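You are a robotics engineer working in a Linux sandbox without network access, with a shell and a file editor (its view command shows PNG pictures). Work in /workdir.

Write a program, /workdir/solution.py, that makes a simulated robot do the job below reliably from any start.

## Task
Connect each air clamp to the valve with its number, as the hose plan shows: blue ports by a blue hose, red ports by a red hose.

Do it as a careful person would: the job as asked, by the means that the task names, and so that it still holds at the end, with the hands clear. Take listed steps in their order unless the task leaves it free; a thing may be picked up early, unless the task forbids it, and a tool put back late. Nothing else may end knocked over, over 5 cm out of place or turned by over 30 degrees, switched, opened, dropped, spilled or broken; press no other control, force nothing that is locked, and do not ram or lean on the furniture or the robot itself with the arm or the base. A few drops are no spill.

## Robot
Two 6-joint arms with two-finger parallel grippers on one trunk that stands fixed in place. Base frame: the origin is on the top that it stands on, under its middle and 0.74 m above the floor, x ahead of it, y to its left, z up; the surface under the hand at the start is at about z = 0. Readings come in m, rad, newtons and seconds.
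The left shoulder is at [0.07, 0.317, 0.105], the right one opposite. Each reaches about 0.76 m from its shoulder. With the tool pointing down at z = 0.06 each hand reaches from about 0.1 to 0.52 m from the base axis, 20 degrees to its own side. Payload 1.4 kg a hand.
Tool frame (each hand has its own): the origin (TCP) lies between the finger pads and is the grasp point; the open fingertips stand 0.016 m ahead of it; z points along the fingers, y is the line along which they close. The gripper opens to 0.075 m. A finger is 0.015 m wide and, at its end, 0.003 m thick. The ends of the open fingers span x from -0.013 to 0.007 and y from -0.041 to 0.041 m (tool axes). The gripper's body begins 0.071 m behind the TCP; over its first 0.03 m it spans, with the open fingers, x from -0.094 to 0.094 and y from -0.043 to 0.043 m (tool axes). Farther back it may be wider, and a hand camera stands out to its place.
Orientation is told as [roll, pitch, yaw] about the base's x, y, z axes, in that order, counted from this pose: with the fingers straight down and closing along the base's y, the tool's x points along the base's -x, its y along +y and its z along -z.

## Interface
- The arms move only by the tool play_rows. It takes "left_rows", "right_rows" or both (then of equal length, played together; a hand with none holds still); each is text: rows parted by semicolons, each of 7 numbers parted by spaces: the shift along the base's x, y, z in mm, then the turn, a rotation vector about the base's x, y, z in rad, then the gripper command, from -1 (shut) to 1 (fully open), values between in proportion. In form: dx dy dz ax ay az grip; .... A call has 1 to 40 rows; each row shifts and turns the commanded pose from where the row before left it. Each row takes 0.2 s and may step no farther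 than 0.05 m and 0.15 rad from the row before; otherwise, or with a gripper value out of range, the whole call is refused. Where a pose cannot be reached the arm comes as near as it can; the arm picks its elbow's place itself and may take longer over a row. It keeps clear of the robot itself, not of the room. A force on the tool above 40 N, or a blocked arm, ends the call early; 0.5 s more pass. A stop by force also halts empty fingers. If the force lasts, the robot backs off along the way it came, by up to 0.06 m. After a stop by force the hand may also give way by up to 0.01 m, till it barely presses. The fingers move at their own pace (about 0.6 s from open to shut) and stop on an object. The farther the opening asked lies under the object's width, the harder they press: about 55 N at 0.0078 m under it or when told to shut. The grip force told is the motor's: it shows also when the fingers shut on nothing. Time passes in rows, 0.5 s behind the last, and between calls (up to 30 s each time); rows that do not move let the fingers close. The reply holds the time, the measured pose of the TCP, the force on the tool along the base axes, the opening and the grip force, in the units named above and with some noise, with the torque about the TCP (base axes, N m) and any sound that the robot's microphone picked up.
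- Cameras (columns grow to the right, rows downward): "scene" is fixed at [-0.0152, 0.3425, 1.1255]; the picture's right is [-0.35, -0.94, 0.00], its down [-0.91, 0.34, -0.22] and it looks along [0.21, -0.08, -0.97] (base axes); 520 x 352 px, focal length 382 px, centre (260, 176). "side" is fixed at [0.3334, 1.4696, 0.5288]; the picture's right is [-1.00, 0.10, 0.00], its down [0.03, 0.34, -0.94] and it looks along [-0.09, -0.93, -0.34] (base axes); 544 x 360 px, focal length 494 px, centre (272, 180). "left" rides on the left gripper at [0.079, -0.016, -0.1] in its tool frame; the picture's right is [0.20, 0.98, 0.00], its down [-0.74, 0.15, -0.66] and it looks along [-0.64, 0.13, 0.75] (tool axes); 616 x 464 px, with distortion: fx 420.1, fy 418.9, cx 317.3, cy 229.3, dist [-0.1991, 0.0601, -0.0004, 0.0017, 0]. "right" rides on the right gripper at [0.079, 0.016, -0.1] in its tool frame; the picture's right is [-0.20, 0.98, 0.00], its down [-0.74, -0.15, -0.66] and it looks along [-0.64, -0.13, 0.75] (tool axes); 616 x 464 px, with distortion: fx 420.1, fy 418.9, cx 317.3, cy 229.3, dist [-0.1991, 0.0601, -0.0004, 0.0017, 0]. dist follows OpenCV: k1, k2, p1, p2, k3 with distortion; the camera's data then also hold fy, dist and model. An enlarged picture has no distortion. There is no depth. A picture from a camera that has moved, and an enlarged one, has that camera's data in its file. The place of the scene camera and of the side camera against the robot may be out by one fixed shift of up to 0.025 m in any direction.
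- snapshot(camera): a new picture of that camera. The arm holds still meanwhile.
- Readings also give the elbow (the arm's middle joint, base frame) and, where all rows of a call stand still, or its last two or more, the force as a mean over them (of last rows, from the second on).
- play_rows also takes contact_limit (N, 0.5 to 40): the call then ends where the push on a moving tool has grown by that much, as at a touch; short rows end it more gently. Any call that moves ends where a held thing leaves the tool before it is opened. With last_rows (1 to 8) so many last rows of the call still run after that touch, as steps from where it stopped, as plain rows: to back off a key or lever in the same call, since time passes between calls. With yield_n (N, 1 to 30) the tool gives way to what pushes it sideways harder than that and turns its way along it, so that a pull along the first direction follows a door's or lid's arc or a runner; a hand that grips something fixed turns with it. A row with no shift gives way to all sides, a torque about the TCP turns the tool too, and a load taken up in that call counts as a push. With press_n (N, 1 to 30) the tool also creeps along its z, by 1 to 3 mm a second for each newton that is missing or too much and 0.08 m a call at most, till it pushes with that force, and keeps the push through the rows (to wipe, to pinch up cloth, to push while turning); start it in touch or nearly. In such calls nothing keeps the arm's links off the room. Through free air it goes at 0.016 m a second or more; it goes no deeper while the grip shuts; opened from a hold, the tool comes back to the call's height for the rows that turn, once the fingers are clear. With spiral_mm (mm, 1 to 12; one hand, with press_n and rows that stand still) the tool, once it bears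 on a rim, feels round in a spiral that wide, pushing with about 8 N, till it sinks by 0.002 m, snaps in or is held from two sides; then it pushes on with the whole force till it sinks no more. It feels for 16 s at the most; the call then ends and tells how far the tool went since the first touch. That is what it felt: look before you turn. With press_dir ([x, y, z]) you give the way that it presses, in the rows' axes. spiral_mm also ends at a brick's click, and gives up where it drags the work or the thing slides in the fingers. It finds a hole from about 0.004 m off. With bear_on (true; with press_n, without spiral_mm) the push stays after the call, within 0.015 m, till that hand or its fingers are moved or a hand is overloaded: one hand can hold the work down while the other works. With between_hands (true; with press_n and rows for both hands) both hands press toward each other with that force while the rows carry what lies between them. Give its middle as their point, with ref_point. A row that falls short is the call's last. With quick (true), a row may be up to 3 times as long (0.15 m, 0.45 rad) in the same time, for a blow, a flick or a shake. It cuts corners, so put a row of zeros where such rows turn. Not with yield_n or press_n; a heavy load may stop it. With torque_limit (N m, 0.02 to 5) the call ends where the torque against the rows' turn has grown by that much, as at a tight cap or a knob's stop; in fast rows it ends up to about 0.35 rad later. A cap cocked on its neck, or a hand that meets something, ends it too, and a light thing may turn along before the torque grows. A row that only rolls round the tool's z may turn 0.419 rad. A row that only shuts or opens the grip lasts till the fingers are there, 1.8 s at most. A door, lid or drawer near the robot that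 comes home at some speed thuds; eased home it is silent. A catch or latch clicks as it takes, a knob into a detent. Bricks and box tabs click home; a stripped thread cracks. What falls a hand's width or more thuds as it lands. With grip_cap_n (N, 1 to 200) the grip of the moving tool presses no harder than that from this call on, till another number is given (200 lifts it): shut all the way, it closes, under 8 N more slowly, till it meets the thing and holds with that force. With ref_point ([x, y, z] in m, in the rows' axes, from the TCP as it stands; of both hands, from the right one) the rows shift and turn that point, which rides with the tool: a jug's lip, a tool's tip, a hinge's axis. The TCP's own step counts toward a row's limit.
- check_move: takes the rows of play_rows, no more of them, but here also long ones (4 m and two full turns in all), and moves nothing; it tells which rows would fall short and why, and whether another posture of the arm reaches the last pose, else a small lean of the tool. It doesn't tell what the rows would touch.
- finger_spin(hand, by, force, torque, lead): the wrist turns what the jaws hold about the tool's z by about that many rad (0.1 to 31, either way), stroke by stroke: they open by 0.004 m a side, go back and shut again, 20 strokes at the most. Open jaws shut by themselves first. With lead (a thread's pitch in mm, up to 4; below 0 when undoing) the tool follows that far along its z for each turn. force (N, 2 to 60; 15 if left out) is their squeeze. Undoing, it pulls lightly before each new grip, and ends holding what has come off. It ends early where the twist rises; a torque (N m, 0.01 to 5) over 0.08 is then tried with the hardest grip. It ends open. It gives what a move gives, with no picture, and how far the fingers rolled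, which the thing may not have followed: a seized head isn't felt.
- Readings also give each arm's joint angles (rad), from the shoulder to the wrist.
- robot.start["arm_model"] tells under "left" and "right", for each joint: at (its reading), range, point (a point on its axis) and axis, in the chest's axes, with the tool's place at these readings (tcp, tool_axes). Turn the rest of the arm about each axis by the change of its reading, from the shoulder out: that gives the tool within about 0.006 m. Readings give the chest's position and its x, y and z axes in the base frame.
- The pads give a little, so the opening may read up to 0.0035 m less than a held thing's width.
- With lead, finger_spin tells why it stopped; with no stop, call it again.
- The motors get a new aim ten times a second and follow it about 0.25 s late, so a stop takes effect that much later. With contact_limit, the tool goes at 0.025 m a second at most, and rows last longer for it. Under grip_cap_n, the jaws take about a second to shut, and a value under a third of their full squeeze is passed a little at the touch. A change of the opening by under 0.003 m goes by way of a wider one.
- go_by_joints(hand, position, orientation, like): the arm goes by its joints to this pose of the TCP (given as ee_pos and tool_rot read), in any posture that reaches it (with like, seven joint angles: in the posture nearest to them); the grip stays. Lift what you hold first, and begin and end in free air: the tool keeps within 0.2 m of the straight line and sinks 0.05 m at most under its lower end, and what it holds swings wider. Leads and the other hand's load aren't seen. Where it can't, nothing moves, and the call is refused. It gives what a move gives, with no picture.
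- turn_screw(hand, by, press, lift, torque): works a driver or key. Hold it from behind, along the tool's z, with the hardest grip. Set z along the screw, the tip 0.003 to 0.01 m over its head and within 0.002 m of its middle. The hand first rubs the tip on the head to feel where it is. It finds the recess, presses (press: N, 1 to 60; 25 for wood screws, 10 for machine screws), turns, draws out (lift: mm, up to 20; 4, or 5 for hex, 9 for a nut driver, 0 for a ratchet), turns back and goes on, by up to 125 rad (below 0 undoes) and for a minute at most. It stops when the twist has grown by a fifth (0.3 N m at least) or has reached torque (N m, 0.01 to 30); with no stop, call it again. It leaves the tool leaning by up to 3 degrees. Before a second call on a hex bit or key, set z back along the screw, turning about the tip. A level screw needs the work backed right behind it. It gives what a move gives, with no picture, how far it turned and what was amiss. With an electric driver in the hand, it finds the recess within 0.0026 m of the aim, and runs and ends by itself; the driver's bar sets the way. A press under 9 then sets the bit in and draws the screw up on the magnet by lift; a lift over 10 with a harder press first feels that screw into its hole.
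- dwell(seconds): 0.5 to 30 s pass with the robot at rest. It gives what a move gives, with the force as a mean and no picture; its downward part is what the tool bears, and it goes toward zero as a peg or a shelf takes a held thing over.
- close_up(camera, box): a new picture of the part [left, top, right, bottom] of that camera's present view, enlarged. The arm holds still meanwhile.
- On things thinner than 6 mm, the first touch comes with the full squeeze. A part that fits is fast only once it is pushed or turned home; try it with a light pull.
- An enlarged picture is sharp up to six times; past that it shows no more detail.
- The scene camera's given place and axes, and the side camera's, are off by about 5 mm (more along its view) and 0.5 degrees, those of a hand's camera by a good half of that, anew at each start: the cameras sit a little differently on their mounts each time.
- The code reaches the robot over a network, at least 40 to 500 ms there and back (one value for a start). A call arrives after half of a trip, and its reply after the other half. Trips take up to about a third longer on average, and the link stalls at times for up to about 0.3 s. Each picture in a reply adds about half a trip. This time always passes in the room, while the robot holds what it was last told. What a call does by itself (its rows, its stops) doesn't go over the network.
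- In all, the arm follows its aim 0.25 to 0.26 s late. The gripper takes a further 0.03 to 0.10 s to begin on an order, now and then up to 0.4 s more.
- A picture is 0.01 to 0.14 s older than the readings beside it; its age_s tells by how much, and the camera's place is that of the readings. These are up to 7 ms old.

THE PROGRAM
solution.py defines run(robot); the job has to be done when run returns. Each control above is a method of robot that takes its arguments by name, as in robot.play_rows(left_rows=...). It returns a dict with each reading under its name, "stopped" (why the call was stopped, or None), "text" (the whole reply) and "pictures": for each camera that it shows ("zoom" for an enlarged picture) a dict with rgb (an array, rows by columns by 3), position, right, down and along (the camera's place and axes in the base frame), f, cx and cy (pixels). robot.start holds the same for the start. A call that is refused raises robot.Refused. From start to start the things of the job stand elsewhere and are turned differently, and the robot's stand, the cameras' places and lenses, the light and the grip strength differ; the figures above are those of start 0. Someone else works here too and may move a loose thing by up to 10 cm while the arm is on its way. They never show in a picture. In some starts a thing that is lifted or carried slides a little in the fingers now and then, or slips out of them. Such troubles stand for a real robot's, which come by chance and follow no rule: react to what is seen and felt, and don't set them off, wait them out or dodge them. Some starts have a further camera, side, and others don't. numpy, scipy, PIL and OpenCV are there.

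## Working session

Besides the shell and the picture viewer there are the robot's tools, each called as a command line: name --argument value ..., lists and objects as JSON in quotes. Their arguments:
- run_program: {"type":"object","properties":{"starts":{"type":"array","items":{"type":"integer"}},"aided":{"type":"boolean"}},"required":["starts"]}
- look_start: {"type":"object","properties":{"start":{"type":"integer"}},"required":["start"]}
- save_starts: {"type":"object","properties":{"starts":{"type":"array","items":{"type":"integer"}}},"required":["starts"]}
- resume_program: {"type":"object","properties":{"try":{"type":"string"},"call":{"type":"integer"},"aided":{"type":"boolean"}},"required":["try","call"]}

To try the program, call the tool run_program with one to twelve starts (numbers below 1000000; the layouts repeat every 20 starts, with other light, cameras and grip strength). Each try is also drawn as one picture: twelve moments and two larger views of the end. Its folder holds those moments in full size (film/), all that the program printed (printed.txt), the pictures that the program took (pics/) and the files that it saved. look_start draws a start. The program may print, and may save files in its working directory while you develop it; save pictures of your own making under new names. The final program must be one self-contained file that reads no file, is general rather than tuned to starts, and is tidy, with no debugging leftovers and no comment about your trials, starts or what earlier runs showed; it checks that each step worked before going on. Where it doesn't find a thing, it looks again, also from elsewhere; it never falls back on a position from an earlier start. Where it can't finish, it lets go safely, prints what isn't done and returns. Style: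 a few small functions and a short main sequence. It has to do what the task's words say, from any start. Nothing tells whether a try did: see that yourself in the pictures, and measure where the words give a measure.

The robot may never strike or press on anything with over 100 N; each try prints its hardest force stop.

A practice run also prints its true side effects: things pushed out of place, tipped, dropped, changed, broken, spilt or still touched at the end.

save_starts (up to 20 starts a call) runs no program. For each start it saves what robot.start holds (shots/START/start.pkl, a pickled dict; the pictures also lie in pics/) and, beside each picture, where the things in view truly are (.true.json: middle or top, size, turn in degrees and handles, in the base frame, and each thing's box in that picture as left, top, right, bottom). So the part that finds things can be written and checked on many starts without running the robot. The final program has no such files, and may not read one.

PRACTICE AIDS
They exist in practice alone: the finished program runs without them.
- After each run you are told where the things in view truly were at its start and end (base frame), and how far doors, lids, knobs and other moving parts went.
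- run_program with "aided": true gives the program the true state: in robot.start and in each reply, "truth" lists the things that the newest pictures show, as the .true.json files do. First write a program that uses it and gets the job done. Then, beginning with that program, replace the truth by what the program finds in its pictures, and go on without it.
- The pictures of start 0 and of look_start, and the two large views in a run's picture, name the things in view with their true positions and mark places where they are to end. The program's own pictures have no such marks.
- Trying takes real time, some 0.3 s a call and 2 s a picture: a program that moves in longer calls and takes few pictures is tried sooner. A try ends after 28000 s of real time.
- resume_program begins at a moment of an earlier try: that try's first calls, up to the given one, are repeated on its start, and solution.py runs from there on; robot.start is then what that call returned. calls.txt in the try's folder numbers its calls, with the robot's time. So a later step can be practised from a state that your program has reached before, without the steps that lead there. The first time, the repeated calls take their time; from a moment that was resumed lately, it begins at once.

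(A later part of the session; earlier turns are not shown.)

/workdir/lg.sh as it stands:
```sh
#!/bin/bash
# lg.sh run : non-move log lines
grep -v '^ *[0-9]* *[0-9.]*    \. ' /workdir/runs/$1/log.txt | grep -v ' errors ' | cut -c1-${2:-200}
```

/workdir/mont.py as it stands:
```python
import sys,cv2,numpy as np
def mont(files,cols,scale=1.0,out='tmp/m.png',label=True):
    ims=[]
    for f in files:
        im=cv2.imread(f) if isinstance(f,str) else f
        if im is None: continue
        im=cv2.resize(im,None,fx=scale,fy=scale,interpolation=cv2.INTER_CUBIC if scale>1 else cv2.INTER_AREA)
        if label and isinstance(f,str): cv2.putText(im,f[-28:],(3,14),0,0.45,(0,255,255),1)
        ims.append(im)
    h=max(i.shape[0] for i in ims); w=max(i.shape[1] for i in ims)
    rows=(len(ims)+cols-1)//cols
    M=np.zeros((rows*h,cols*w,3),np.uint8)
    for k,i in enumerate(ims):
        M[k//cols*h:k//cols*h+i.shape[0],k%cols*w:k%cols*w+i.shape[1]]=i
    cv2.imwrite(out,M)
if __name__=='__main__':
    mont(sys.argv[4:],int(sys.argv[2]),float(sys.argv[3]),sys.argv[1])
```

run_program --starts '[227,228,229,230,231,232,233,234,235,236,242,246]' --aided true

```text
start 227: the program ran to its end; ended at 1325 s after 887 calls; force stops 4, the hardest at 43 N; side effects: none; picture: runs/045_start227/film.png
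truly, at the start (base frame, m): blue clamp hose middle [0.13, 0.597, 0.003]; blue hose plug middle [0.119, 0.483, 0.007], turned -176.0 degrees; blue hose plug middle [0.159, 0.486, 0.007], turned -176.0 degrees; red clamp hose middle [0.315, 0.661, 0.003]; red hose plug middle [0.307, 0.547, 0.007], turned -174.0 degrees; red hose plug middle [0.347, 0.551, 0.007], turned -174.0 degrees; blue clamp hose middle [0.41, 0.633, 0.003]; blue hose plug middle [0.387, 0.521, 0.007], turned 179.0 degrees; blue hose plug middle [0.427, 0.52, 0.007], turned 179.0 degrees; red clamp hose middle [0.471, 0.655, 0.003]; red hose plug middle [0.481, 0.541, 0.007], turned -165.0 degrees; red hose plug middle [0.519, 0.551, 0.007], turned -165.0 degrees; blue clamp hose middle [0.161, -0.022, 0.003]; blue hose plug middle [0.124, 0.087, 0.007], turned 8.0 degrees; blue hose plug middle [0.164, 0.093, 0.007], turned 8.0 degrees; red clamp hose middle [0.308, -0.099, 0.003]
truly, at the end (base frame, m): blue clamp hose middle [0.399, 0.343, 0.083]; blue hose plug middle [0.467, 0.282, 0.055], turned -19.0 degrees; blue hose plug middle [0.265, 0.377, 0.055], turned 100.0 degrees; red clamp hose middle [0.472, 0.39, 0.065]; red hose plug middle [0.5, 0.346, 0.055], turned 2.0 degrees; red hose plug middle [0.365, 0.41, 0.055], turned 93.0 degrees; blue clamp hose middle [0.443, 0.413, 0.11]; blue hose plug middle [0.466, 0.346, 0.055], turned 35.0 degrees; blue hose plug middle [0.365, 0.377, 0.055], turned 57.0 degrees; red clamp hose middle [0.372, 0.334, 0.106]; red hose plug middle [0.498, 0.282, 0.055], turned -22.0 degrees; red hose plug middle [0.265, 0.409, 0.055], turned 114.0 degrees; blue clamp hose middle [0.393, 0.141, 0.088]; blue hose plug middle [0.466, 0.217, 0.055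], turned 106.0 degrees; blue hose plug middle [0.265, 0.123, 0.055], turned -55.0 degrees; red clamp hose middle [0.458, 0.073, 0.103]
clamp 3, red port: the plug does not sit well between the fingers
valve 4, blue port: the plug does not sit well between the fingers
All eight hoses are connected.
b v2b:55 c2b:55 | r v1r:55 c1r:55 | b v1b:55 c1b:55 | r v2r:55 c2r:55 | b v3b:55 c3b:55 | r

start 228: the program ran to its end; ended at 1110 s after 699 calls; force stops 1, the hardest at 42 N; side effects: none; picture: runs/045_start228/film.png
truly, at the start (base frame, m): blue clamp hose middle [0.273, 0.594, 0.003]; blue hose plug middle [0.195, 0.509, 0.007], turned 149.0 degrees; blue hose plug middle [0.229, 0.488, 0.007], turned 147.0 degrees; red clamp hose middle [0.304, 0.635, 0.005]; red hose plug middle [0.3, 0.516, 0.007], turned -174.0 degrees; red hose plug middle [0.352, 0.534, 0.007], turned -170.0 degrees; blue clamp hose middle [0.418, 0.603, 0.003]; blue hose plug middle [0.398, 0.49, 0.007], turned 180.0 degrees; blue hose plug middle [0.438, 0.49, 0.007], turned 180.0 degrees; red clamp hose middle [0.566, 0.632, 0.003]; red hose plug middle [0.533, 0.522, 0.007], turned 174.0 degrees; red hose plug middle [0.573, 0.517, 0.007], turned 174.0 degrees; blue clamp hose middle [0.202, -0.119, 0.003]; blue hose plug middle [0.177, -0.007, 0.007], turned 3.0 degrees; blue hose plug middle [0.217, -0.006, 0.007], turned 3.0 degrees; red clamp hose middle [0.32, -0.1, 0.003]
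truly, at the end (base frame, m): blue clamp hose middle [0.395, 0.325, 0.075]; blue hose plug middle [0.467, 0.282, 0.055], turned -19.0 degrees; blue hose plug middle [0.265, 0.377, 0.055], turned 100.0 degrees; red clamp hose middle [0.462, 0.423, 0.098]; red hose plug middle [0.499, 0.346, 0.055], turned 6.0 degrees; red hose plug middle [0.365, 0.41, 0.055], turned 95.0 degrees; blue clamp hose middle [0.463, 0.341, 0.082]; blue hose plug middle [0.466, 0.347, 0.055], turned 40.0 degrees; blue hose plug middle [0.365, 0.377, 0.055], turned 86.0 degrees; red clamp hose middle [0.382, 0.337, 0.076]; red hose plug middle [0.499, 0.282, 0.055], turned -51.0 degrees; red hose plug middle [0.265, 0.41, 0.055], turned 99.0 degrees; blue clamp hose middle [0.398, 0.152, 0.098]; blue hose plug middle [0.467, 0.218, 0.055], turned 76.0 degrees; blue hose plug middle [0.265, 0.123, 0.055], turned -41.0 degrees; red clamp hose middle [0.468, 0.091, 0.069]
All eight hoses are connected.
b v2b:55 c2b:55 | r v1r:55 c1r:55 | b v1b:55 c1b:55 | r v2r:55 c2r:55 | b v3b:55 c3b:55 | r

start 229: the program ran to its end; ended at 1277 s after 787 calls; force stops 0; side effects: none; picture: runs/045_start229/film.png
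truly, at the start (base frame, m): blue clamp hose middle [0.191, 0.509, 0.003]; blue hose plug middle [0.108, 0.43, 0.007], turned 144.0 degrees; blue hose plug middle [0.14, 0.406, 0.007], turned 144.0 degrees; red clamp hose middle [0.265, 0.63, 0.003]; red hose plug middle [0.28, 0.516, 0.007], turned -162.0 degrees; red hose plug middle [0.319, 0.528, 0.007], turned -162.0 degrees; blue clamp hose middle [0.372, 0.656, 0.011]; blue hose plug middle [0.359, 0.542, 0.007], turned 2.0 degrees; blue hose plug middle [0.399, 0.547, 0.007], turned 8.0 degrees; red clamp hose middle [0.434, 0.618, 0.003]; red hose plug middle [0.453, 0.506, 0.007], turned -163.0 degrees; red hose plug middle [0.491, 0.518, 0.007], turned -160.0 degrees; blue clamp hose middle [0.179, -0.13, 0.003]; blue hose plug middle [0.198, -0.017, 0.007], turned -19.0 degrees; blue hose plug middle [0.235, -0.03, 0.007], turned -19.0 degrees; red clamp hose middle [0.354, -0.111, 0.003]
truly, at the end (base frame, m): blue clamp hose middle [0.391, 0.338, 0.08]; blue hose plug middle [0.467, 0.282, 0.055], turned -2.0 degrees; blue hose plug middle [0.265, 0.377, 0.055], turned 101.0 degrees; red clamp hose middle [0.459, 0.425, 0.088]; red hose plug middle [0.499, 0.346, 0.055], turned 6.0 degrees; red hose plug middle [0.365, 0.41, 0.055], turned 89.0 degrees; blue clamp hose middle [0.451, 0.413, 0.093]; blue hose plug middle [0.466, 0.346, 0.055], turned 5.0 degrees; blue hose plug middle [0.365, 0.377, 0.055], turned 85.0 degrees; red clamp hose middle [0.388, 0.336, 0.099]; red hose plug middle [0.265, 0.41, 0.055], turned 100.0 degrees; red hose plug middle [0.499, 0.282, 0.055], turned 91.0 degrees; blue clamp hose middle [0.396, 0.149, 0.101]; blue hose plug middle [0.467, 0.218, 0.055],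 turned 78.0 degrees; blue hose plug middle [0.265, 0.123, 0.055], turned -56.0 degrees; red clamp hose middle [0.46, 0.082, 0.091]
All eight hoses are connected.
b v2b:55 c2b:55 | r v1r:55 c1r:55 | b v1b:55 c1b:55 | r c2r:55 v2r:55 | b v3b:55 c3b:55 | r

start 230: the program ran to its end; ended at 1171 s after 657 calls; force stops 1, the hardest at 41 N; side effects: none; picture: runs/045_start230/film.png
truly, at the start (base frame, m): blue clamp hose middle [0.147, 0.605, 0.003]; blue hose plug middle [0.142, 0.49, 0.007], turned -173.0 degrees; blue hose plug middle [0.182, 0.495, 0.007], turned -173.0 degrees; red clamp hose middle [0.286, 0.599, 0.003]; red hose plug middle [0.262, 0.487, 0.007], turned 178.0 degrees; red hose plug middle [0.302, 0.486, 0.007], turned 178.0 degrees; blue clamp hose middle [0.358, 0.643, 0.003]; blue hose plug middle [0.38, 0.53, 0.007], turned -159.0 degrees; blue hose plug middle [0.417, 0.544, 0.007], turned -159.0 degrees; red clamp hose middle [0.546, 0.615, 0.003]; red hose plug middle [0.545, 0.501, 0.007], turned -170.0 degrees; red hose plug middle [0.584, 0.507, 0.007], turned -170.0 degrees; blue clamp hose middle [0.175, -0.141, 0.003]; blue hose plug middle [0.177, -0.027, 0.007], turned -11.0 degrees; blue hose plug middle [0.216, -0.034, 0.007], turned -11.0 degrees; red clamp hose middle [0.338, -0.105, 0.003]
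truly, at the end (base frame, m): blue clamp hose middle [0.394, 0.368, 0.109]; blue hose plug middle [0.467, 0.282, 0.055], turned -17.0 degrees; blue hose plug middle [0.265, 0.377, 0.055], turned 101.0 degrees; red clamp hose middle [0.459, 0.426, 0.089]; red hose plug middle [0.499, 0.346, 0.055], turned 7.0 degrees; red hose plug middle [0.365, 0.41, 0.055], turned 95.0 degrees; blue clamp hose middle [0.451, 0.412, 0.093]; blue hose plug middle [0.466, 0.346, 0.055], turned 1.0 degrees; blue hose plug middle [0.365, 0.377, 0.055], turned 75.0 degrees; red clamp hose middle [0.394, 0.372, 0.116]; red hose plug middle [0.265, 0.41, 0.055], turned 128.0 degrees; red hose plug middle [0.499, 0.282, 0.055], turned 84.0 degrees; blue clamp hose middle [0.396, 0.145, 0.084]; blue hose plug middle [0.467, 0.218, 0.055], turned 77.0 degrees; blue hose plug middle [0.265, 0.123, 0.055], turned -60.0 degrees; red clamp hose middle [0.46, 0.077, 0.091]
All eight hoses are connected.
b v2b:55 c2b:55 | r v1r:55 c1r:55 | b v1b:55 c1b:55 | r c2r:55 v2r:55 | b v3b:55 c3b:55 | r

start 231: the program ran to its end; ended at 1466 s after 817 calls; force stops 0; side effects: none; picture: runs/045_start231/film.png
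truly, at the start (base frame, m): blue clamp hose middle [0.139, 0.59, 0.003]; blue hose plug middle [0.174, 0.481, 0.007], turned -152.0 degrees; blue hose plug middle [0.21, 0.499, 0.007], turned -152.0 degrees; red clamp hose middle [0.304, 0.649, 0.003]; red hose plug middle [0.286, 0.536, 0.007], turned -179.0 degrees; red hose plug middle [0.326, 0.536, 0.007], turned -179.0 degrees; blue clamp hose middle [0.369, 0.631, 0.003]; blue hose plug middle [0.373, 0.516, 0.007], turned -167.0 degrees; blue hose plug middle [0.412, 0.525, 0.007], turned -167.0 degrees; red clamp hose middle [0.516, 0.628, 0.003]; red hose plug middle [0.516, 0.513, 0.007], turned -170.0 degrees; red hose plug middle [0.555, 0.52, 0.007], turned -170.0 degrees; blue clamp hose middle [0.145, -0.051, 0.003]; blue hose plug middle [0.089, 0.049, 0.007], turned 19.0 degrees; blue hose plug middle [0.126, 0.062, 0.007], turned 19.0 degrees; red clamp hose middle [0.256, -0.102, 0.003]
truly, at the end (base frame, m): blue clamp hose middle [0.395, 0.346, 0.075]; blue hose plug middle [0.465, 0.282, 0.055], turned 11.0 degrees; blue hose plug middle [0.265, 0.377, 0.055], turned 96.0 degrees; red clamp hose middle [0.471, 0.392, 0.066]; red hose plug middle [0.499, 0.346, 0.055], turned 6.0 degrees; red hose plug middle [0.365, 0.41, 0.055], turned 88.0 degrees; blue clamp hose middle [0.47, 0.353, 0.089]; blue hose plug middle [0.466, 0.346, 0.055], turned 2.0 degrees; blue hose plug middle [0.365, 0.377, 0.055], turned 86.0 degrees; red clamp hose middle [0.387, 0.332, 0.087]; red hose plug middle [0.499, 0.282, 0.056], turned -11.0 degrees; red hose plug middle [0.265, 0.41, 0.055], turned 100.0 degrees; blue clamp hose middle [0.395, 0.145, 0.08]; blue hose plug middle [0.467, 0.218, 0.055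], turned 78.0 degrees; blue hose plug middle [0.265, 0.123, 0.055], turned -57.0 degrees; red clamp hose middle [0.456, 0.076, 0.084]
All eight hoses are connected.
b v2b:55 c2b:55 | r v1r:55 c1r:55 | b v1b:55 c1b:55 | r v2r:56 c2r:55 | b v3b:55 c3b:55 | r

start 232: the program ran to its end; ended at 1234 s after 855 calls; force stops 0; side effects: none; picture: runs/045_start232/film.png
truly, at the start (base frame, m): blue clamp hose middle [0.159, 0.475, 0.003]; blue hose plug middle [0.153, 0.361, 0.007], turned 167.0 degrees; red clamp hose middle [0.299, 0.642, 0.003]; red hose plug middle [0.28, 0.529, 0.007], turned -180.0 degrees; red hose plug middle [0.32, 0.529, 0.007], turned -180.0 degrees; blue clamp hose middle [0.443, 0.626, 0.003]; blue hose plug middle [0.384, 0.526, 0.007], turned 160.0 degrees; blue hose plug middle [0.422, 0.514, 0.007], turned 162.0 degrees; red clamp hose middle [0.46, 0.655, 0.005]; red hose plug middle [0.486, 0.538, 0.007], turned -160.0 degrees; red hose plug middle [0.527, 0.568, 0.007], turned -159.0 degrees; blue clamp hose middle [0.26, -0.112, 0.003]; blue hose plug middle [0.183, -0.026, 0.007], turned 33.0 degrees; blue hose plug middle [0.218, -0.008, 0.007], turned 29.0 degrees; red clamp hose middle [0.325, -0.132, 0.005]; red hose plug middle [0.298, -0.021, 0.007], turned 7.0 degrees
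truly, at the end (base frame, m): blue clamp hose middle [0.397, 0.359, 0.103]; blue hose plug middle [0.466, 0.282, 0.056], turned -19.0 degrees; blue hose plug middle [0.265, 0.377, 0.055], turned 75.0 degrees; red clamp hose middle [0.467, 0.415, 0.085]; red hose plug middle [0.498, 0.346, 0.055], turned 4.0 degrees; red hose plug middle [0.365, 0.41, 0.055], turned 89.0 degrees; blue clamp hose middle [0.432, 0.316, 0.093]; blue hose plug middle [0.365, 0.377, 0.055], turned 86.0 degrees; blue hose plug middle [0.465, 0.346, 0.056], turned 57.0 degrees; red clamp hose middle [0.395, 0.365, 0.111]; red hose plug middle [0.499, 0.282, 0.055], turned -26.0 degrees; red hose plug middle [0.265, 0.41, 0.055], turned 114.0 degrees; blue clamp hose middle [0.42, 0.09, 0.093]; blue hose plug middle [0.466, 0.154, 0.056], turned 40.0 degrees; blue hose plug middle [0.365, 0.123, 0.055], turned -26.0 degrees; red clamp hose middle [0.446, 0.073, 0.061]
clamp 1, blue port: the fingers did not close on the plug
clamp 4, red port: the plug does not sit well between the fingers
clamp 4, red port: the fingers did not close on the plug
valve 3, red port: the plug does not sit well between the fingers
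All eight hoses are connected.
b v2b:56 c2b:55 | r v1r:55 c1r:55 | b c1b:55 v1b:56 | r v2r:55 c2r:55 | b v4b:56 c4b:55 | r

start 233: the program ran to its end; ended at 1085 s after 757 calls; force stops 0; side effects: none; picture: runs/045_start233/film.png
truly, at the start (base frame, m): blue clamp hose middle [0.229, 0.565, 0.003]; blue hose plug middle [0.157, 0.476, 0.007], turned 151.0 degrees; blue hose plug middle [0.192, 0.457, 0.007], turned 151.0 degrees; red clamp hose middle [0.319, 0.631, 0.003]; red hose plug middle [0.3, 0.518, 0.007], turned -179.0 degrees; red hose plug middle [0.34, 0.518, 0.007], turned -179.0 degrees; blue clamp hose middle [0.44, 0.64, 0.003]; blue hose plug middle [0.387, 0.538, 0.007], turned 163.0 degrees; blue hose plug middle [0.425, 0.526, 0.007], turned 163.0 degrees; red clamp hose middle [0.553, 0.629, 0.003]; red hose plug middle [0.52, 0.519, 0.007], turned 174.0 degrees; red hose plug middle [0.56, 0.514, 0.007], turned 174.0 degrees; blue clamp hose middle [0.138, -0.047, 0.003]; blue hose plug middle [0.131, 0.067, 0.007], turned -7.0 degrees; blue hose plug middle [0.171, 0.062, 0.007], turned -7.0 degrees; red clamp hose middle [0.346, -0.12, 0.003]
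truly, at the end (base frame, m): blue clamp hose middle [0.391, 0.37, 0.102]; blue hose plug middle [0.467, 0.282, 0.055], turned -17.0 degrees; blue hose plug middle [0.265, 0.377, 0.055], turned 100.0 degrees; red clamp hose middle [0.411, 0.376, 0.102]; red hose plug middle [0.499, 0.346, 0.056], turned 15.0 degrees; red hose plug middle [0.365, 0.41, 0.055], turned 95.0 degrees; blue clamp hose middle [0.418, 0.305, 0.068]; blue hose plug middle [0.466, 0.346, 0.055], turned 13.0 degrees; blue hose plug middle [0.365, 0.377, 0.055], turned 57.0 degrees; red clamp hose middle [0.398, 0.361, 0.105]; red hose plug middle [0.266, 0.41, 0.055], turned 128.0 degrees; red hose plug middle [0.499, 0.283, 0.055], turned 159.0 degrees; blue clamp hose middle [0.391, 0.141, 0.113]; blue hose plug middle [0.466, 0.218, 0.055], turned 110.0 degrees; blue hose plug middle [0.265, 0.123, 0.055], turned -56.0 degrees; red clamp hose middle [0.392, 0.145, 0.108]
clamp 2, red port: the fingers did not close on the plug
clamp 2, red port: the arm was stopped on its way
clamp 2, red port: the plug slipped out of the fingers
clamp 3, red port: the plug is not seen between the fingers
All eight hoses are connected.
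b v2b:55 c2b:55 | r v1r:56 c1r:55 | b v1b:55 c1b:55 | r c2r:55 v2r:55 | b v3b:55 c3b:55 | r

start 234: the program ran to its end; ended at 1170 s after 681 calls; force stops 3, the hardest at 40 N; side effects: none; picture: runs/045_start234/film.png
truly, at the start (base frame, m): blue clamp hose middle [0.091, 0.548, 0.003]; blue hose plug middle [0.103, 0.434, 0.007], turned -164.0 degrees; blue hose plug middle [0.141, 0.445, 0.007], turned -164.0 degrees; red clamp hose middle [0.341, 0.636, 0.003]; red hose plug middle [0.31, 0.526, 0.007], turned 175.0 degrees; red hose plug middle [0.35, 0.522, 0.007], turned 175.0 degrees; blue clamp hose middle [0.444, 0.649, 0.003]; blue hose plug middle [0.394, 0.539, 0.007], turned 162.0 degrees; blue hose plug middle [0.436, 0.542, 0.007], turned 161.0 degrees; red clamp hose middle [0.511, 0.61, 0.003]; red hose plug middle [0.506, 0.496, 0.007], turned -178.0 degrees; red hose plug middle [0.545, 0.501, 0.007], turned -170.0 degrees; blue clamp hose middle [0.06, -0.058, 0.003]; blue hose plug middle [0.107, 0.046, 0.007], turned -34.0 degrees; blue hose plug middle [0.14, 0.023, 0.007], turned -34.0 degrees; red clamp hose middle [0.283, -0.13, 0.003]
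truly, at the end (base frame, m): blue clamp hose middle [0.395, 0.356, 0.091]; blue hose plug middle [0.466, 0.282, 0.055], turned -2.0 degrees; blue hose plug middle [0.265, 0.377, 0.055], turned 101.0 degrees; red clamp hose middle [0.462, 0.425, 0.099]; red hose plug middle [0.499, 0.346, 0.055], turned 7.0 degrees; red hose plug middle [0.365, 0.41, 0.055], turned 99.0 degrees; blue clamp hose middle [0.43, 0.412, 0.123]; blue hose plug middle [0.466, 0.347, 0.055], turned 132.0 degrees; blue hose plug middle [0.365, 0.377, 0.055], turned 87.0 degrees; red clamp hose middle [0.374, 0.341, 0.103]; red hose plug middle [0.499, 0.282, 0.055], turned -30.0 degrees; red hose plug middle [0.265, 0.41, 0.055], turned 129.0 degrees; blue clamp hose middle [0.391, 0.135, 0.121]; blue hose plug middle [0.467, 0.218, 0.055], turned 50.0 degrees; blue hose plug middle [0.265, 0.123, 0.055], turned -54.0 degrees; red clamp hose middle [0.462, 0.077, 0.093]
All eight hoses are connected.
b v2b:55 c2b:55 | r v1r:55 c1r:55 | b v1b:55 c1b:55 | r v2r:55 c2r:55 | b v3b:55 c3b:55 | r

start 235: the program ran to its end; ended at 1953 s after 1377 calls; force stops 2, the hardest at 41 N; side effects: air hose blue is still touched; picture: runs/045_start235/film.png
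truly, at the start (base frame, m): blue clamp hose middle [0.247, 0.643, 0.003]; blue hose plug middle [0.196, 0.541, 0.007], turned 164.0 degrees; blue hose plug middle [0.235, 0.529, 0.007], turned 164.0 degrees; red clamp hose middle [0.324, 0.629, 0.003]; red hose plug middle [0.307, 0.516, 0.007], turned -179.0 degrees; red hose plug middle [0.347, 0.517, 0.007], turned -179.0 degrees; blue clamp hose middle [0.39, 0.609, 0.003]; blue hose plug middle [0.388, 0.494, 0.007], turned -171.0 degrees; blue hose plug middle [0.427, 0.501, 0.007], turned -171.0 degrees; red clamp hose middle [0.469, 0.634, 0.003]; red hose plug middle [0.497, 0.523, 0.007], turned -156.0 degrees; red hose plug middle [0.533, 0.539, 0.007], turned -156.0 degrees; blue clamp hose middle [0.191, -0.051, 0.003]; blue hose plug middle [0.123, 0.041, 0.007], turned 26.0 degrees; blue hose plug middle [0.159, 0.059, 0.007], turned 26.0 degrees; red clamp hose middle [0.402, -0.139, 0.004]
truly, at the end (base frame, m): blue clamp hose middle [0.39, 0.327, 0.077]; blue hose plug middle [0.466, 0.282, 0.055], turned -17.0 degrees; blue hose plug middle [0.265, 0.377, 0.055], turned 99.0 degrees; red clamp hose middle [0.469, 0.401, 0.066]; red hose plug middle [0.499, 0.346, 0.055], turned 7.0 degrees; red hose plug middle [0.365, 0.41, 0.055], turned 90.0 degrees; blue clamp hose middle [0.468, 0.352, 0.089]; blue hose plug middle [0.466, 0.346, 0.055], turned 12.0 degrees; blue hose plug middle [0.365, 0.377, 0.055], turned 85.0 degrees; red clamp hose middle [0.384, 0.333, 0.076]; red hose plug middle [0.499, 0.282, 0.055], turned -48.0 degrees; red hose plug middle [0.265, 0.41, 0.055], turned 125.0 degrees; blue clamp hose middle [0.393, 0.152, 0.076]; blue hose plug middle [0.466, 0.218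, 0.057], turned 73.0 degrees; blue hose plug middle [0.265, 0.123, 0.056], turned -61.0 degrees; red clamp hose middle [0.44, 0.105, 0.075]
valve 3, red port: its plug could not be picked up
valve 3, red port: the plug does not sit well between the fingers
clamp 4, blue port: the plug slipped out of the fingers
clamp 4, red port: the fingers did not close on the plug
clamp 4, red port: its plug does not sit well between the fingers
clamp 4, blue port: its plug does not sit well between the fingers
clamp 4, blue port: the plug does not sit well between the fingers
Not connected: clamp 4 blue
b v2b:55 c2b:55 | r v1r:55 c1r:55 | b v1b:55 c1b:55 | r v2r:55 c2r:55 | b v3b:57 c3b:56 | r

start 236: the program ran to its end; ended at 1357 s after 804 calls; force stops 1, the hardest at 53 N; side effects: none; picture: runs/045_start236/film.png
truly, at the start (base frame, m): blue clamp hose middle [0.23, 0.63, 0.004]; blue hose plug middle [0.175, 0.531, 0.007], turned 158.0 degrees; blue hose plug middle [0.215, 0.515, 0.007], turned 165.0 degrees; red clamp hose middle [0.263, 0.629, 0.005]; red hose plug middle [0.285, 0.519, 0.007], turned -160.0 degrees; red hose plug middle [0.328, 0.531, 0.007], turned -153.0 degrees; blue clamp hose middle [0.396, 0.655, 0.003]; blue hose plug middle [0.391, 0.541, 0.007], turned -172.0 degrees; blue hose plug middle [0.431, 0.546, 0.007], turned -172.0 degrees; red clamp hose middle [0.494, 0.619, 0.003]; red hose plug middle [0.507, 0.505, 0.007], turned -163.0 degrees; red hose plug middle [0.546, 0.516, 0.007], turned -163.0 degrees; blue clamp hose middle [0.128, 0.023, 0.003]; blue hose plug middle [0.098, 0.133, 0.007], turned 5.0 degrees; blue hose plug middle [0.138, 0.137, 0.007], turned 5.0 degrees; red clamp hose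 middle [0.285, -0.155, 0.003]
truly, at the end (base frame, m): blue clamp hose middle [0.447, 0.402, 0.075]; blue hose plug middle [0.365, 0.377, 0.055], turned -28.0 degrees; blue hose plug middle [0.466, 0.346, 0.055], turned 123.0 degrees; red clamp hose middle [0.457, 0.419, 0.069]; red hose plug middle [0.499, 0.346, 0.055], turned 4.0 degrees; red hose plug middle [0.365, 0.41, 0.055], turned 90.0 degrees; blue clamp hose middle [0.383, 0.381, 0.109]; blue hose plug middle [0.265, 0.377, 0.056], turned 100.0 degrees; blue hose plug middle [0.466, 0.282, 0.055], turned 158.0 degrees; red clamp hose middle [0.357, 0.346, 0.098]; red hose plug middle [0.499, 0.282, 0.057], turned -49.0 degrees; red hose plug middle [0.265, 0.41, 0.055], turned 129.0 degrees; blue clamp hose middle [0.383, 0.146, 0.12]; blue hose plug middle [0.467, 0.218, 0.056], turned 76.0 degrees; blue hose plug middle [0.265, 0.123, 0.055], turned -56.0 degrees; red clamp hose middle [0.462, 0.077, 0.098]
clamp 2, blue port: the hand met something
All eight hoses are connected.
b c1b:55 v1b:55 | r v1r:55 c1r:55 | b c2b:56 v2b:55 | r v2r:57 c2r:55 | b v3b:56 c3b:55 | r

start 242: the program ran to its end; ended at 959 s after 726 calls; force stops 0; side effects: none; picture: runs/045_start242/film.png
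truly, at the start (base frame, m): blue clamp hose middle [0.127, 0.608, 0.003]; blue hose plug middle [0.154, 0.497, 0.007], turned -156.0 degrees; blue hose plug middle [0.191, 0.513, 0.007], turned -156.0 degrees; red clamp hose middle [0.264, 0.616, 0.003]; red hose plug middle [0.3, 0.507, 0.007], turned -151.0 degrees; red hose plug middle [0.336, 0.527, 0.007], turned -151.0 degrees; blue clamp hose middle [0.41, 0.63, 0.003]; blue hose plug middle [0.389, 0.517, 0.007], turned 179.0 degrees; blue hose plug middle [0.429, 0.517, 0.007], turned 179.0 degrees; red clamp hose middle [0.497, 0.646, 0.003]; red hose plug middle [0.499, 0.531, 0.007], turned -169.0 degrees; red hose plug middle [0.538, 0.539, 0.007], turned -169.0 degrees; blue clamp hose middle [0.084, -0.015, 0.003]; blue hose plug middle [0.129, 0.09, 0.007], turned -34.0 degrees; blue hose plug middle [0.163, 0.068, 0.007], turned -34.0 degrees; red clamp hose middle [0.245, -0.1, 0.003]
truly, at the end (base frame, m): blue clamp hose middle [0.398, 0.349, 0.085]; blue hose plug middle [0.467, 0.282, 0.055], turned -19.0 degrees; blue hose plug middle [0.265, 0.377, 0.056], turned 128.0 degrees; red clamp hose middle [0.46, 0.425, 0.087]; red hose plug middle [0.499, 0.346, 0.055], turned 9.0 degrees; red hose plug middle [0.365, 0.41, 0.055], turned 89.0 degrees; blue clamp hose middle [0.448, 0.412, 0.092]; blue hose plug middle [0.466, 0.345, 0.055], turned 27.0 degrees; blue hose plug middle [0.365, 0.377, 0.055], turned 85.0 degrees; red clamp hose middle [0.373, 0.338, 0.106]; red hose plug middle [0.499, 0.282, 0.055], turned -20.0 degrees; red hose plug middle [0.265, 0.41, 0.056], turned 127.0 degrees; blue clamp hose middle [0.388, 0.142, 0.12]; blue hose plug middle [0.467, 0.218, 0.055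], turned 78.0 degrees; blue hose plug middle [0.265, 0.123, 0.055], turned -53.0 degrees; red clamp hose middle [0.435, 0.098, 0.109]
All eight hoses are connected.
b v2b:55 c2b:56 | r v1r:55 c1r:55 | b v1b:55 c1b:55 | r v2r:55 c2r:56 | b v3b:55 c3b:55 | r

start 246: the program ran to its end; ended at 1923 s after 1192 calls; force stops 0; side effects: none; picture: runs/045_start246/film.png
truly, at the start (base frame, m): blue clamp hose middle [0.288, 0.632, 0.005]; blue hose plug middle [0.214, 0.543, 0.007], turned 152.0 degrees; blue hose plug middle [0.248, 0.526, 0.007], turned 150.0 degrees; red clamp hose middle [0.316, 0.621, 0.005]; red hose plug middle [0.313, 0.509, 0.007], turned -175.0 degrees; red hose plug middle [0.336, 0.508, 0.007], turned -176.0 degrees; blue clamp hose middle [0.389, 0.624, 0.003]; blue hose plug middle [0.377, 0.51, 0.007], turned -176.0 degrees; blue hose plug middle [0.417, 0.513, 0.007], turned -176.0 degrees; red clamp hose middle [0.577, 0.616, 0.003]; red hose plug middle [0.523, 0.516, 0.007], turned 162.0 degrees; red hose plug middle [0.561, 0.503, 0.007], turned 162.0 degrees; blue clamp hose middle [0.194, -0.108, 0.003]; blue hose plug middle [0.211, 0.005, 0.007], turned -19.0 degrees; blue hose plug middle [0.249, -0.007, 0.007], turned -19.0 degrees; red clamp hose middle [0.36, -0.131, 0.004]
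truly, at the end (base frame, m): blue clamp hose middle [0.359, 0.388, 0.123]; blue hose plug middle [0.365, 0.377, 0.056], turned -128.0 degrees; blue hose plug middle [0.265, 0.377, 0.055], turned -79.0 degrees; red clamp hose middle [0.458, 0.417, 0.059]; red hose plug middle [0.499, 0.346, 0.056], turned 50.0 degrees; red hose plug middle [0.365, 0.41, 0.055], turned 95.0 degrees; blue clamp hose middle [0.429, 0.344, 0.119]; blue hose plug middle [0.466, 0.346, 0.055], turned 35.0 degrees; blue hose plug middle [0.466, 0.282, 0.055], turned -110.0 degrees; red clamp hose middle [0.403, 0.387, 0.081]; red hose plug middle [0.265, 0.41, 0.055], turned 129.0 degrees; red hose plug middle [0.499, 0.282, 0.055], turned 100.0 degrees; blue clamp hose middle [0.431, 0.084, 0.11]; blue hose plug middle [0.466, 0.154, 0.055], turned 43.0 degrees; blue hose plug middle [0.365, 0.123, 0.056], turned -26.0 degrees; red clamp hose middle [0.459, 0.072, 0.091]
valve 2, red port: the arm was stopped on its way
valve 1, blue port: its plug could not be picked up
clamp 3, blue port: its plug could not be picked up
All eight hoses are connected.
b c1b:56 c2b:55 | r v1r:56 c1r:55 | b v1b:55 v2b:55 | r c2r:55 v2r:55 | b v4b:55 c4b:56 | r
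```

```bash
cd /workdir; python3 sm.py 045; grep -h -E "raised|DRAWN" runs/045*/log.txt
```

```text
045_start227 1324.0s  c1r@12:.p= v1r@44:...p= c1b@76:.pr= v1b@115:....pm= c2r@165:.p= v2r@199:...p= c2b@230:.pm= v2b@269:...pr= c4r@313:.pr= v4r@355:...p= c4b@389:.pr= v4b@442:...T...P= c3r@490:.<STOP496>prr[well between the fingers]=.prm= v3r@600:...P= c3b@633:.p= v3b@657:...p<STOP691>m= c2r@753:== v4b@769:=!3<STOP778><POP782>[well between the fingers]=...p<STOP819>=!3<STOP831>=<STOP842>=m<POP852>=!5
045_start228 1108.7s  c1r@12:.p= v1r@41:...p= c1b@83:.pr= v1b@120:...pr=<STOP171>m<POP174>= c2r@188:.pr= v2r@228:....p= c2b@262:.p= v2b@292:...p= c4r@322:.pr= v4r@362:...pr= c4b@407:.pr= v4b@445:...T[stopped on its way].<thud>....pr= c3r@511:.pr= v3r@557:...P= c3b@591:.p= v3b@622:...p=
045_start229 1275.3s  c1r@12:.p= v1r@39:...p= c1b@75:.prm= v1b@124:....p= c2r@162:.p= v2r@186:...P= c2b@217:.p= v2b@246:...p= c4r@278:.pr= v4r@320:....pr= c4b@365:.pr= v4b@413:...T...Pr= c3r@476:<POP478>.pr= c4b@533:....T...P[close on the plug]...T[close on the hose]...pr= v3r@648:...p= c3b@683:.p= v3b@713:...p=
045_start230 1168.2s  c1r@12:.p= v1r@37:...p= c1b@70:.p= v1b@101:....p= c2r@137:.p= v2r@170:....P= c2b@202:.p= v2b@227:...p= c4r@262:.pr= v4r@299:...pr= c4b@346:.pr<STOP391>m= v4b@407:...P= c3r@448:.pr= v3r@489:...p= c3b@523:.pr= v3b@561:...pm=
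045_start231 1463.2s  c1r@12:.p= v1r@42:...p= c1b@74:.pr= v1b@111:...pr= c2r@153:.pr= v2r@193:...P[close on the plug]...T...P<STOP260>m= c2b@282:.p= v2b@316:...p= c4r@353:.pr= v4r@391:...p= c4b@430:.pr= v4b@468:...pmrm= c3r@554:.[not where it was]....T.pr= v3r@619:....P[seen between the fingers]...T...p= c3b@700:.p= v3b@731:...pr=!5
045_start232 1233.2s  c1r@12:.p= v1r@42:...p= c1b@80:.pr[close on the plug]=.pr= v1b@146:...Pr= c2r@197:.p= v2r@226:...P= c2b@255:.p= v2b@279:...P[down beside the plug]...T...p= c4r@347:.pr[well between the fingers]=.pr[close on the plug]=!6.p= v4r@443:....[not where it was]...T.....pr= c4b@527:.pr= v4b@564:...p= c3r@596:.pr= v3r@640:...P[well between the fingers]=...p= c3b@695:..pm= v3b@735:...T[close on the hose]...T...P=
045_start233 1084.2s  c1r@12:.p= v1r@39:...p= c1b@69:.pr= v1b@110:...p= c2r@148:.pr[close on the plug][stopped on its way]=.p[out of the fingers]=.p= v2r@242:....[not where it was].....T...p= c2b@307:.pm= v2b@345:...p= c4r@379:.pr= v4r@422:...p= c4b@462:.pr= v4b@507:...p= c3r@543:.pr[seen between the fingers]=!9.p= v3r@611:...p= c3b@651:.p= v3b@679:...P=
045_start234 1167.8s  c1r@12:.pr= v1r@51:....p= c1b@88:.pr= v1b@132:...pm= c2r@189:.p= v2r@221:...p= c2b@252:.p= v2b@284:...p= c4r@314:.pr= v4r@353:....pr= c4b@400:.pr= v4b@436:....P= c3r@473:.<STOP479>[stopped on its way]<STOP483><STOP485>....T.pr= v3r@543:...P= c3b@572:.p= v3b@607:...P<STOP634>=
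045_start235 1952.8s  c1r@12:.p= v1r@43:...p= c1b@78:.p= v1b@107:...pr= c2r@151:.p= v2r@179:...T....P[close on the plug]....T...P= c2b@271:.p= v2b@302:...p== c4r@349:.pr= v4r@391:...pm= c4b@448:.pr= v4b@497:...T[close on the hose]...T...P= c3r@565:.<STOP570><STOP572><STOP574>[stopped on its way]....T.pm= v3r@637:...P[seen between the fingers]...T...P[seen between the fingers]...T....P[close on the plug]...T[not be picked up]=....p[well between the fingers]=...p= c3b@842:.p= v3b@868:...p=!3<STOP905>= c4b@950:......T<STOP973>[stopped on its way]......T[stopped on its way]......T<POP1022><STOP1022>[stopped on its way]...p<POP1049>r[out of the fingers] c4r@1089:....pr[close on the plug]=....prrr[well between the fingers]=!4......T....p= c4b@1254:=....prrr[well between the fingers]=....Pr[well between the fingers]
045_start236 1354.5s  c1r@12:.pm= v1r@47:...p= c1b@81:.p= v1b@115:...pr= c2r@159:.p= v2r@191:...p= c2b@224:..pr<STOP256>[the hand met something]=.p= v2b@299:...p= c4r@329:.pr= v4r@365:.....p= c4b@404:.prm= v4b@461:...P[close on the plug]...T[close on the hose]...T...P[close on the plug]...T...P= c3r@588:.pr= v3r@640:...p= c3b@681:.p= v3b@711:...p<STOP746>= v2r@783:=
045_start242 958.9s  c1r@12:.pm= v1r@47:...p= c1b@76:.pr= v1b@113:...pm= c2r@168:.p= v2r@204:...p= c2b@237:.pmmm= v2b@305:...p= c4r@334:.p= v4r@370:...p= c4b@404:.pr= v4b@449:...p= c3r@483:..prm= v3r@546:...prm= c3b@607:.p= v3b@637:...pr=
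045_start246 1921.8s  c1r@12:.p= v1r@44:...prm= c1b@114:.pr= v1b@150:....pr= c2r@194:.pr= v2r@240:...T<STOP255>[stopped on its way]<thud><POP260>..<STOP267>[stopped on its way] v1b@284:...T<POP297>......T[close on the hose]......T[close on the hose]......T[close on the hose]......T[close on the hose]......T[close on the hose][not be picked up] v2r@428:=...p= c1b@463:.pr= v1b@500:=......T...T...pr= c2b@593:..p= v2b@632:......T....p[close on the plug]....T...p= c4r@726:.pr= v4r@763:.....p= c4b@803:.p= v4b@831:...p= c3r@866:.p= v3r@902:....p= c3b@934:.p[down beside the plug].....T.p[down beside the plug].....T.p[seen between the fingers].....T[not be picked up]=.pr= v3b@1096:....pm=
 753 1128.7 raised {('clamp', 2, 'red'), ('valve', 4, 'blue')}
 782 1167.6 DRAWN ('valve', 4, 'blue')
 853 1281.2 DRAWN ('valve', 4, 'blue')
 175  291.5 DRAWN ('valve', 1, 'blue')
 680 1084.8 raised set()
 768 1251.3 raised set()
 638 1139.3 raised set()
 798 1433.9 raised set()
 836 1213.1 raised set()
 738 1065.3 raised set()
 662 1142.3 raised set()
 937 1342.9 raised set()
 783 1324.2 raised {('valve', 2, 'red')}
 707  940.4 raised set()
1173 1899.3 raised set()
```

```bash
cd /workdir && ./lg.sh 045_start246 170 | awk '$1>=240 && $1<=300' | cut -c1-190; echo ...; ./lg.sh 045_start246 220 | awk '$1>=455 && $1<=680' | grep -E "survey|trace|tow|=====|lying|FAILED|inspected|HEARD" | sed 's/TRUE.*//'
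```

```text
 240  369.2 standing ('clamp', 2, 'red') [-0.43 -1.13 -0.19] 0.52
 240  369.2 ===== ('valve', 2, 'red')
 243  373.9 survey b(54,231,8)170
 245  377.6 survey 
 245  377.6 trace 2 222222222222222222222222222222222222221111111 denied 0.01 end [ 83.7 205.6  38. ] 
 247  379.7 survey b(53,233,8)170 b(105,159,20)-100 r(159,231,8)30
 247  379.7 trace 3 33333333333333333333333333333333333332222222222212 denied 0.03 end [151.9 234.3   6. ] (159,231):1.72/50
 247  379.7 tow 7 [151.9 234.3   6. ] at [ 94.2 232.8  17.8] way -3 slope -0.11 h177 b-15 0.19
 254  395.4 hose width 6.40 [-0.27 -2.02 -0.47]
 254  395.4 tow to [-97.7 334.9  25.2] h130
 255  399.9 FAILED ('valve', 2, 'red') the arm was stopped on its way
 262  407.3 survey b(-45,237,8)-160 b(121,187,20)-40 b(-19,149,23)160 r(51,242,8)-20
 264  410.4 survey b(-42,234,8)-160 b(126,184,20)-30 r(54,240,8)-20
 264  410.4 trace 2 222222222222222222222222111111111111111222222 denied 0.01 end [-99.9 226.5 104.2] 
 267  417.2 FAILED ('valve', 2, 'red') the arm was stopped on its way
 284  438.8 inspected 4
 284  438.8 ===== ('valve', 1, 'blue')
 287  442.6 survey b(129,180,20)-30 b(-30,166,20)-150 r(57,235,8)-20
 289  444.9 survey b(-39,231,8)-160 b(129,181,20)-30 b(-31,164,20)-160 r(58,236,8)-30
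 289  444.9 trace 2 222222222222222222222222222222222222222222222 denied 0.01 end [-80.7 220.5  70.3] 
 291  450.9 survey b(130,178,20)-30 b(-36,230,8)180 b(-24,175,20)-140
 291  450.9 trace 3 23333333333333333333333333333222233332233333333333333 denied 0.08 end [-29.2 169.7  19.6] (-24,175):1.74/53 (-30,166):1.74/53
 291  450.9 tow 12 [-29.2 169.7  19.6] at [-51.8 207.   92.8] way -26 slope -0.07 h154 b0 0.57
 296  461.9 hose width 6.20 [ 0.46  0.71 -8.61]
 296  461.9 tow to [-32.8 360.2  25.5] h110
 298  466.0 hose width 3.50
...
 463  743.7 ===== ('clamp', 1, 'blue')
 466  751.0 survey b(11,247,8)180 b(52,201,8)180
 468  757.5 lying [  5.4 246.5   8.2] [-1.    0.07  0.01] 0.90 1 
 481  774.8 lying [-58.5 267.8   9.3] [-0.99  0.13  0.05] 0.88 1 
 500  802.6 ===== ('valve', 1, 'blue')
 505  812.5 survey 
 507  815.1 survey b(158,152,20)0 b(58,225,8)-70 b(71,149,20)-100
 507  815.1 trace 2 222222222222222222222222222222222222222222222 denied 0.01 end [-47.4 213.6  31.9] 
 509  818.8 survey b(79,142,20)-160 b(57,225,8)-70
 509  818.8 trace 3 333333333333333333333333333333333333333333333 denied 0.04 end [-47.8 217.2  15.2] 
 511  824.8 survey b(81,154,20)-110
 511  824.8 trace 4 344444444444444444444444444434444433344444344 denied 0.15 end [-24.6 231.   21.3] 
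 513  829.1 survey b(59,225,8)-80
 513  829.1 trace 5 455555555555555555555555555545555553455555455 denied 0.16 end [-24.5 230.8  24.2] 
 515  833.3 survey b(74,159,20)-90
 515  833.3 trace 6 566666666666666666666666665656666664454566655 denied 0.31 end [-32.  226.6  21.1] 
 515  833.3 tow 5 [-32.  226.6  21.1] at [-59.3 204.1  30.7] way 44 slope -0.30 h-136 b0 0.58
 521  845.7 tow to [-80.  304.6  25.5] h120
 528  858.1 survey b(159,155,20)0
 530  860.3 survey b(30,219,8)-130
 530  860.3 trace 2 2222222222222222222222222222222222222222222222222222222 denied 0.00 end [159.1 149.2  19.1] (159,155):1.20/55
 532  863.1 survey b(42,166,20)-90
 532  863.1 trace 3 33333333333333333333333332222223333333333333333333333333 denied 0.01 end [158.4 160.   15.2] (159,155):1.77/56
 532  863.1 tow 7 [158.4 160.   15.2] at [110.7 160.6  52.8] way -15 slope -0.50 h165 b0 0.63
 537  875.0 tow to [-108.   298.5   25.5] h120
 544  888.0 survey b(51,222,8)-120 r(128,217,8)140
 546  890.8 survey b(-103,266,8)-110 b(53,163,20)-100 b(50,223,8)-110
 546  890.8 trace 2 222222222222222222222222222222222222222222222222 denied 0.03 end [ 52.4 213.3   7.9] (51,222):1.11/48
 548  895.6 survey b(47,222,8)-110
 548  895.6 trace 3 333333333333333333332233332222213333333333333322333 denied 0.24 end [ 54.6 221.4   2.9] (51,222):1.47/51
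 550  900.7 lying [ 46.5 217.6   8.1] [-0.43 -0.9  -0.  ] 0.64 1 
 567  923.0 lying [ 39.8 234.4   9.7] [ 0.33 -0.94  0.09] 0.60 1 
 593  961.8 ===== ('clamp', 2, 'blue')
 596  968.5 survey 
 598  971.1 survey b(-11,222,8)-120 b(54,152,20)170 r(126,207,8)120
 600  976.5 lying [-13.3 216.7   8.2] [-0.5  -0.87 -0.02] 0.85 1 
 632 1018.8 ===== ('valve', 2, 'blue')
 635 1024.8 survey 
 637 1027.9 survey 
 637 1027.9 trace 2 222222222222222222222222222222222222211111111 denied 0.19 end [ 70.7 328.6  -0.1] 
 639 1031.6 survey 
 639 1031.6 trace 3 333333333333333333333333333322222222222222222 denied 0.01 end [ 89.  193.4   0.5] 
 641 1038.0 survey 
 641 1038.0 trace 4 444444444444444444444444444433333333322223333 denied 0.01 end [ 12.3 144.4  97.3] 
 643 1041.0 survey 
 643 1041.0 trace 5 555555445555555555555555555544444444433344444 denied 0.03 end [  7.2 143.7  96.9] 
 645 1045.5 survey 
 645 1045.5 trace 6 666666556666666666666666666655555555444444555 denied 0.02 end [ 16.9 128.   99.3] 
 645 1045.5 tow 13 [ 16.9 128.   99.3] at [ 49.  200.6  80.3] way -63 slope -0.01 h-63 b0 0.49
 652 1062.2 tow to [-29.9 282.   25.5] h-150
 659 1076.6 survey b(-38,199,8)170
 661 1079.3 survey b(-38,200,8)170
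 661 1079.3 trace 2 222222222222222222222222222222222222222222222 denied 0.00 end [-37.9 186.6  82.8] 
 663 1082.4 survey b(-40,202,8)170
 663 1082.4 trace 3 333333333333333333333333333333333333333333333 denied 0.01 end [-23.2 184.5  88.5] 
 665 1087.0 survey b(-35,200,8)170
 665 1087.0 trace 4 444444444444444444444444444443444444444444444 denied 0.07 end [-45.4 199.4  45.3] 
 665 1087.0 trace 4 244444444444444444444444444444444444444444444 denied 0.06 end [113.4  98.1  75.4] 
 667 1091.4 lying [-41.1 197.8  10.6] [-0.96  0.12 -0.27] 0.81 1 
 674 1101.2 FAILED ('valve', 2, 'blue') the fingers did not close on the plug
```

```bash
cd /workdir && R=runs/045_start246; awk '$1>=247 && $1<=268' $R/log.txt | grep '   \. ' | cut -c1-250; ls $R/dbg | awk -F_ '$1>=240 && $1<=300' | tr '\n' ' '; python3 mont.py /tmp/m.png 1 1 $R/dbg/0247_trace.jpg $R/dbg/0548_trace.jpg $R/dbg/0532_trace.jpg
```

```text
 248  386.9    . 26 p [ 94.  233.8  59. ] h177 b-15 F [-0.9, 0.6, 0.0] M [0.0, 0.03, 0.01] w28.1 g0   
 249  388.2    . 2 p [ 94.  232.4  44. ] h177 b-15 F [1.4, 0.7, 1.0] M [0.0, 0.04, 0.01] w28.1 g0 {'contact_limit': 15}  
 250  389.1    . 1 p [ 94.1 232.2  41.4] h177 b-15 F [1.2, 1.4, 0.4] M [0.01, -0.01, 0.0] w28.1 g0 {'contact_limit': 15}  
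 251  390.1    . 1 p [ 95.1 232.4  43.1] h177 b-15 F [3.6, 1.4, 0.0] M [0.01, 0.01, -0.02] w28.1 g0 {'contact_limit': 15}  
 253  392.6    . 1 p [ 94.1 232.1  18.4] h177 b-15 F [-2.1, -1.8, 1.4] M [0.01, -0.01, 0.0] w28.1 g1 {'contact_limit': 6} stopped in row 1 (left hand): the force on the tool changed by as much as was asked; the c 
 254  395.4    . 1 p [ 93.9 230.8  17.4] h176 b-15 F [1.3, 0.7, 3.9] M [-0.05, -0.03, -0.01] w6.4 g10 {'grip_cap_n': 6}  
 255  399.9    . 25 p [  2.7 241.3 137.3] h139 b-46 F [6.5, -8.3, -3.8] M [-0.04, -0.13, 0.08] w7.1 g8  stopped in row 19 (left hand): the arm was blocked; the commanded pose is now the measured 
 258  401.7    . 1 p [  2.7 244.4 134.9] h139 b-45 F [6.2, -9.2, -3.9] M [-0.02, -0.11, 0.19] w30.0 g1 {'grip_cap_n': 200}  heard: thud
 259  403.0    . 3 p [  6.4 241.2 171.8] h139 b-47 F [12.6, -12.8, -10.5] M [0.07, -0.23, 0.38] w30.1 g1   
 260  404.3    . 1 p [ -4.8 258.7 167.5] h139 b-42 F [-0.7, 0.7, -1.7] M [-0.02, -0.07, 0.01] w74.9 g0   heard: pop
 261  407.3    . 11 p [-128.4  185.8  220.6] h104 b13 F [10.9, -3.4, -6.1] M [-0.15, -0.49, 0.08] w74.5 g0   
 263  410.4    . 10 p [-110.   164.3  212.3] h66 b43 F [6.0, -2.3, -4.8] M [-0.19, -0.17, -0.09] w74.4 g0   left hand out of reach, approached as far as the arm can: row 9 (row 9: joint 4 at its end (1 is at the shoulder); short by 0.012 m and 0.14
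 265  414.0    . 14 p [-144.1  221.9  188.8] h116 b-6 F [16.4, -8.3, -9.4] M [-0.07, -0.63, 0.4] w74.2 g0   left hand out of reach, approached as far as the arm can: row 11 (row 11: joint 4 at its end (1 is at the shoulder); short by 0.005 m and 0.
 266  415.3    . 3 p [-129.2  239.3  198.4] h117 b-7 F [15.4, -8.4, -8.2] M [-0.13, -0.57, 0.41] w74.3 g0   left hand out of reach, approached as far as the arm can: row 3 (row 3: joint 4 at its end (1 is at the shoulder); short by 0.018 m and 0.0 
 267  417.2    . 5 p [-156.9  229.8  181.1] h137 b-22 F [-0.6, -0.6, -2.9] M [0.01, -0.03, 0.01] w75.1 g0  stopped in row 5 (left hand): the arm was blocked; the commanded pose is now the measured  
0240_fit.jpg 0240_ring.jpg 0245_trace.pkl 0247_trace.jpg 0247_trace.pkl 0252_tow.jpg 0256_sideW.jpg 0257_sceneW.jpg 0264_trace.pkl 0268_sideW.jpg 0269_sceneW.jpg 0274_top.jpg 0276_top.jpg 0278_top.jpg 0280_top.jpg 0282_top.jpg 0284_top.jpg 0289_trace.pkl 0291_trace.jpg 0291_trace.pkl 0294_tow.jpg 0298_towed.jpg 
```

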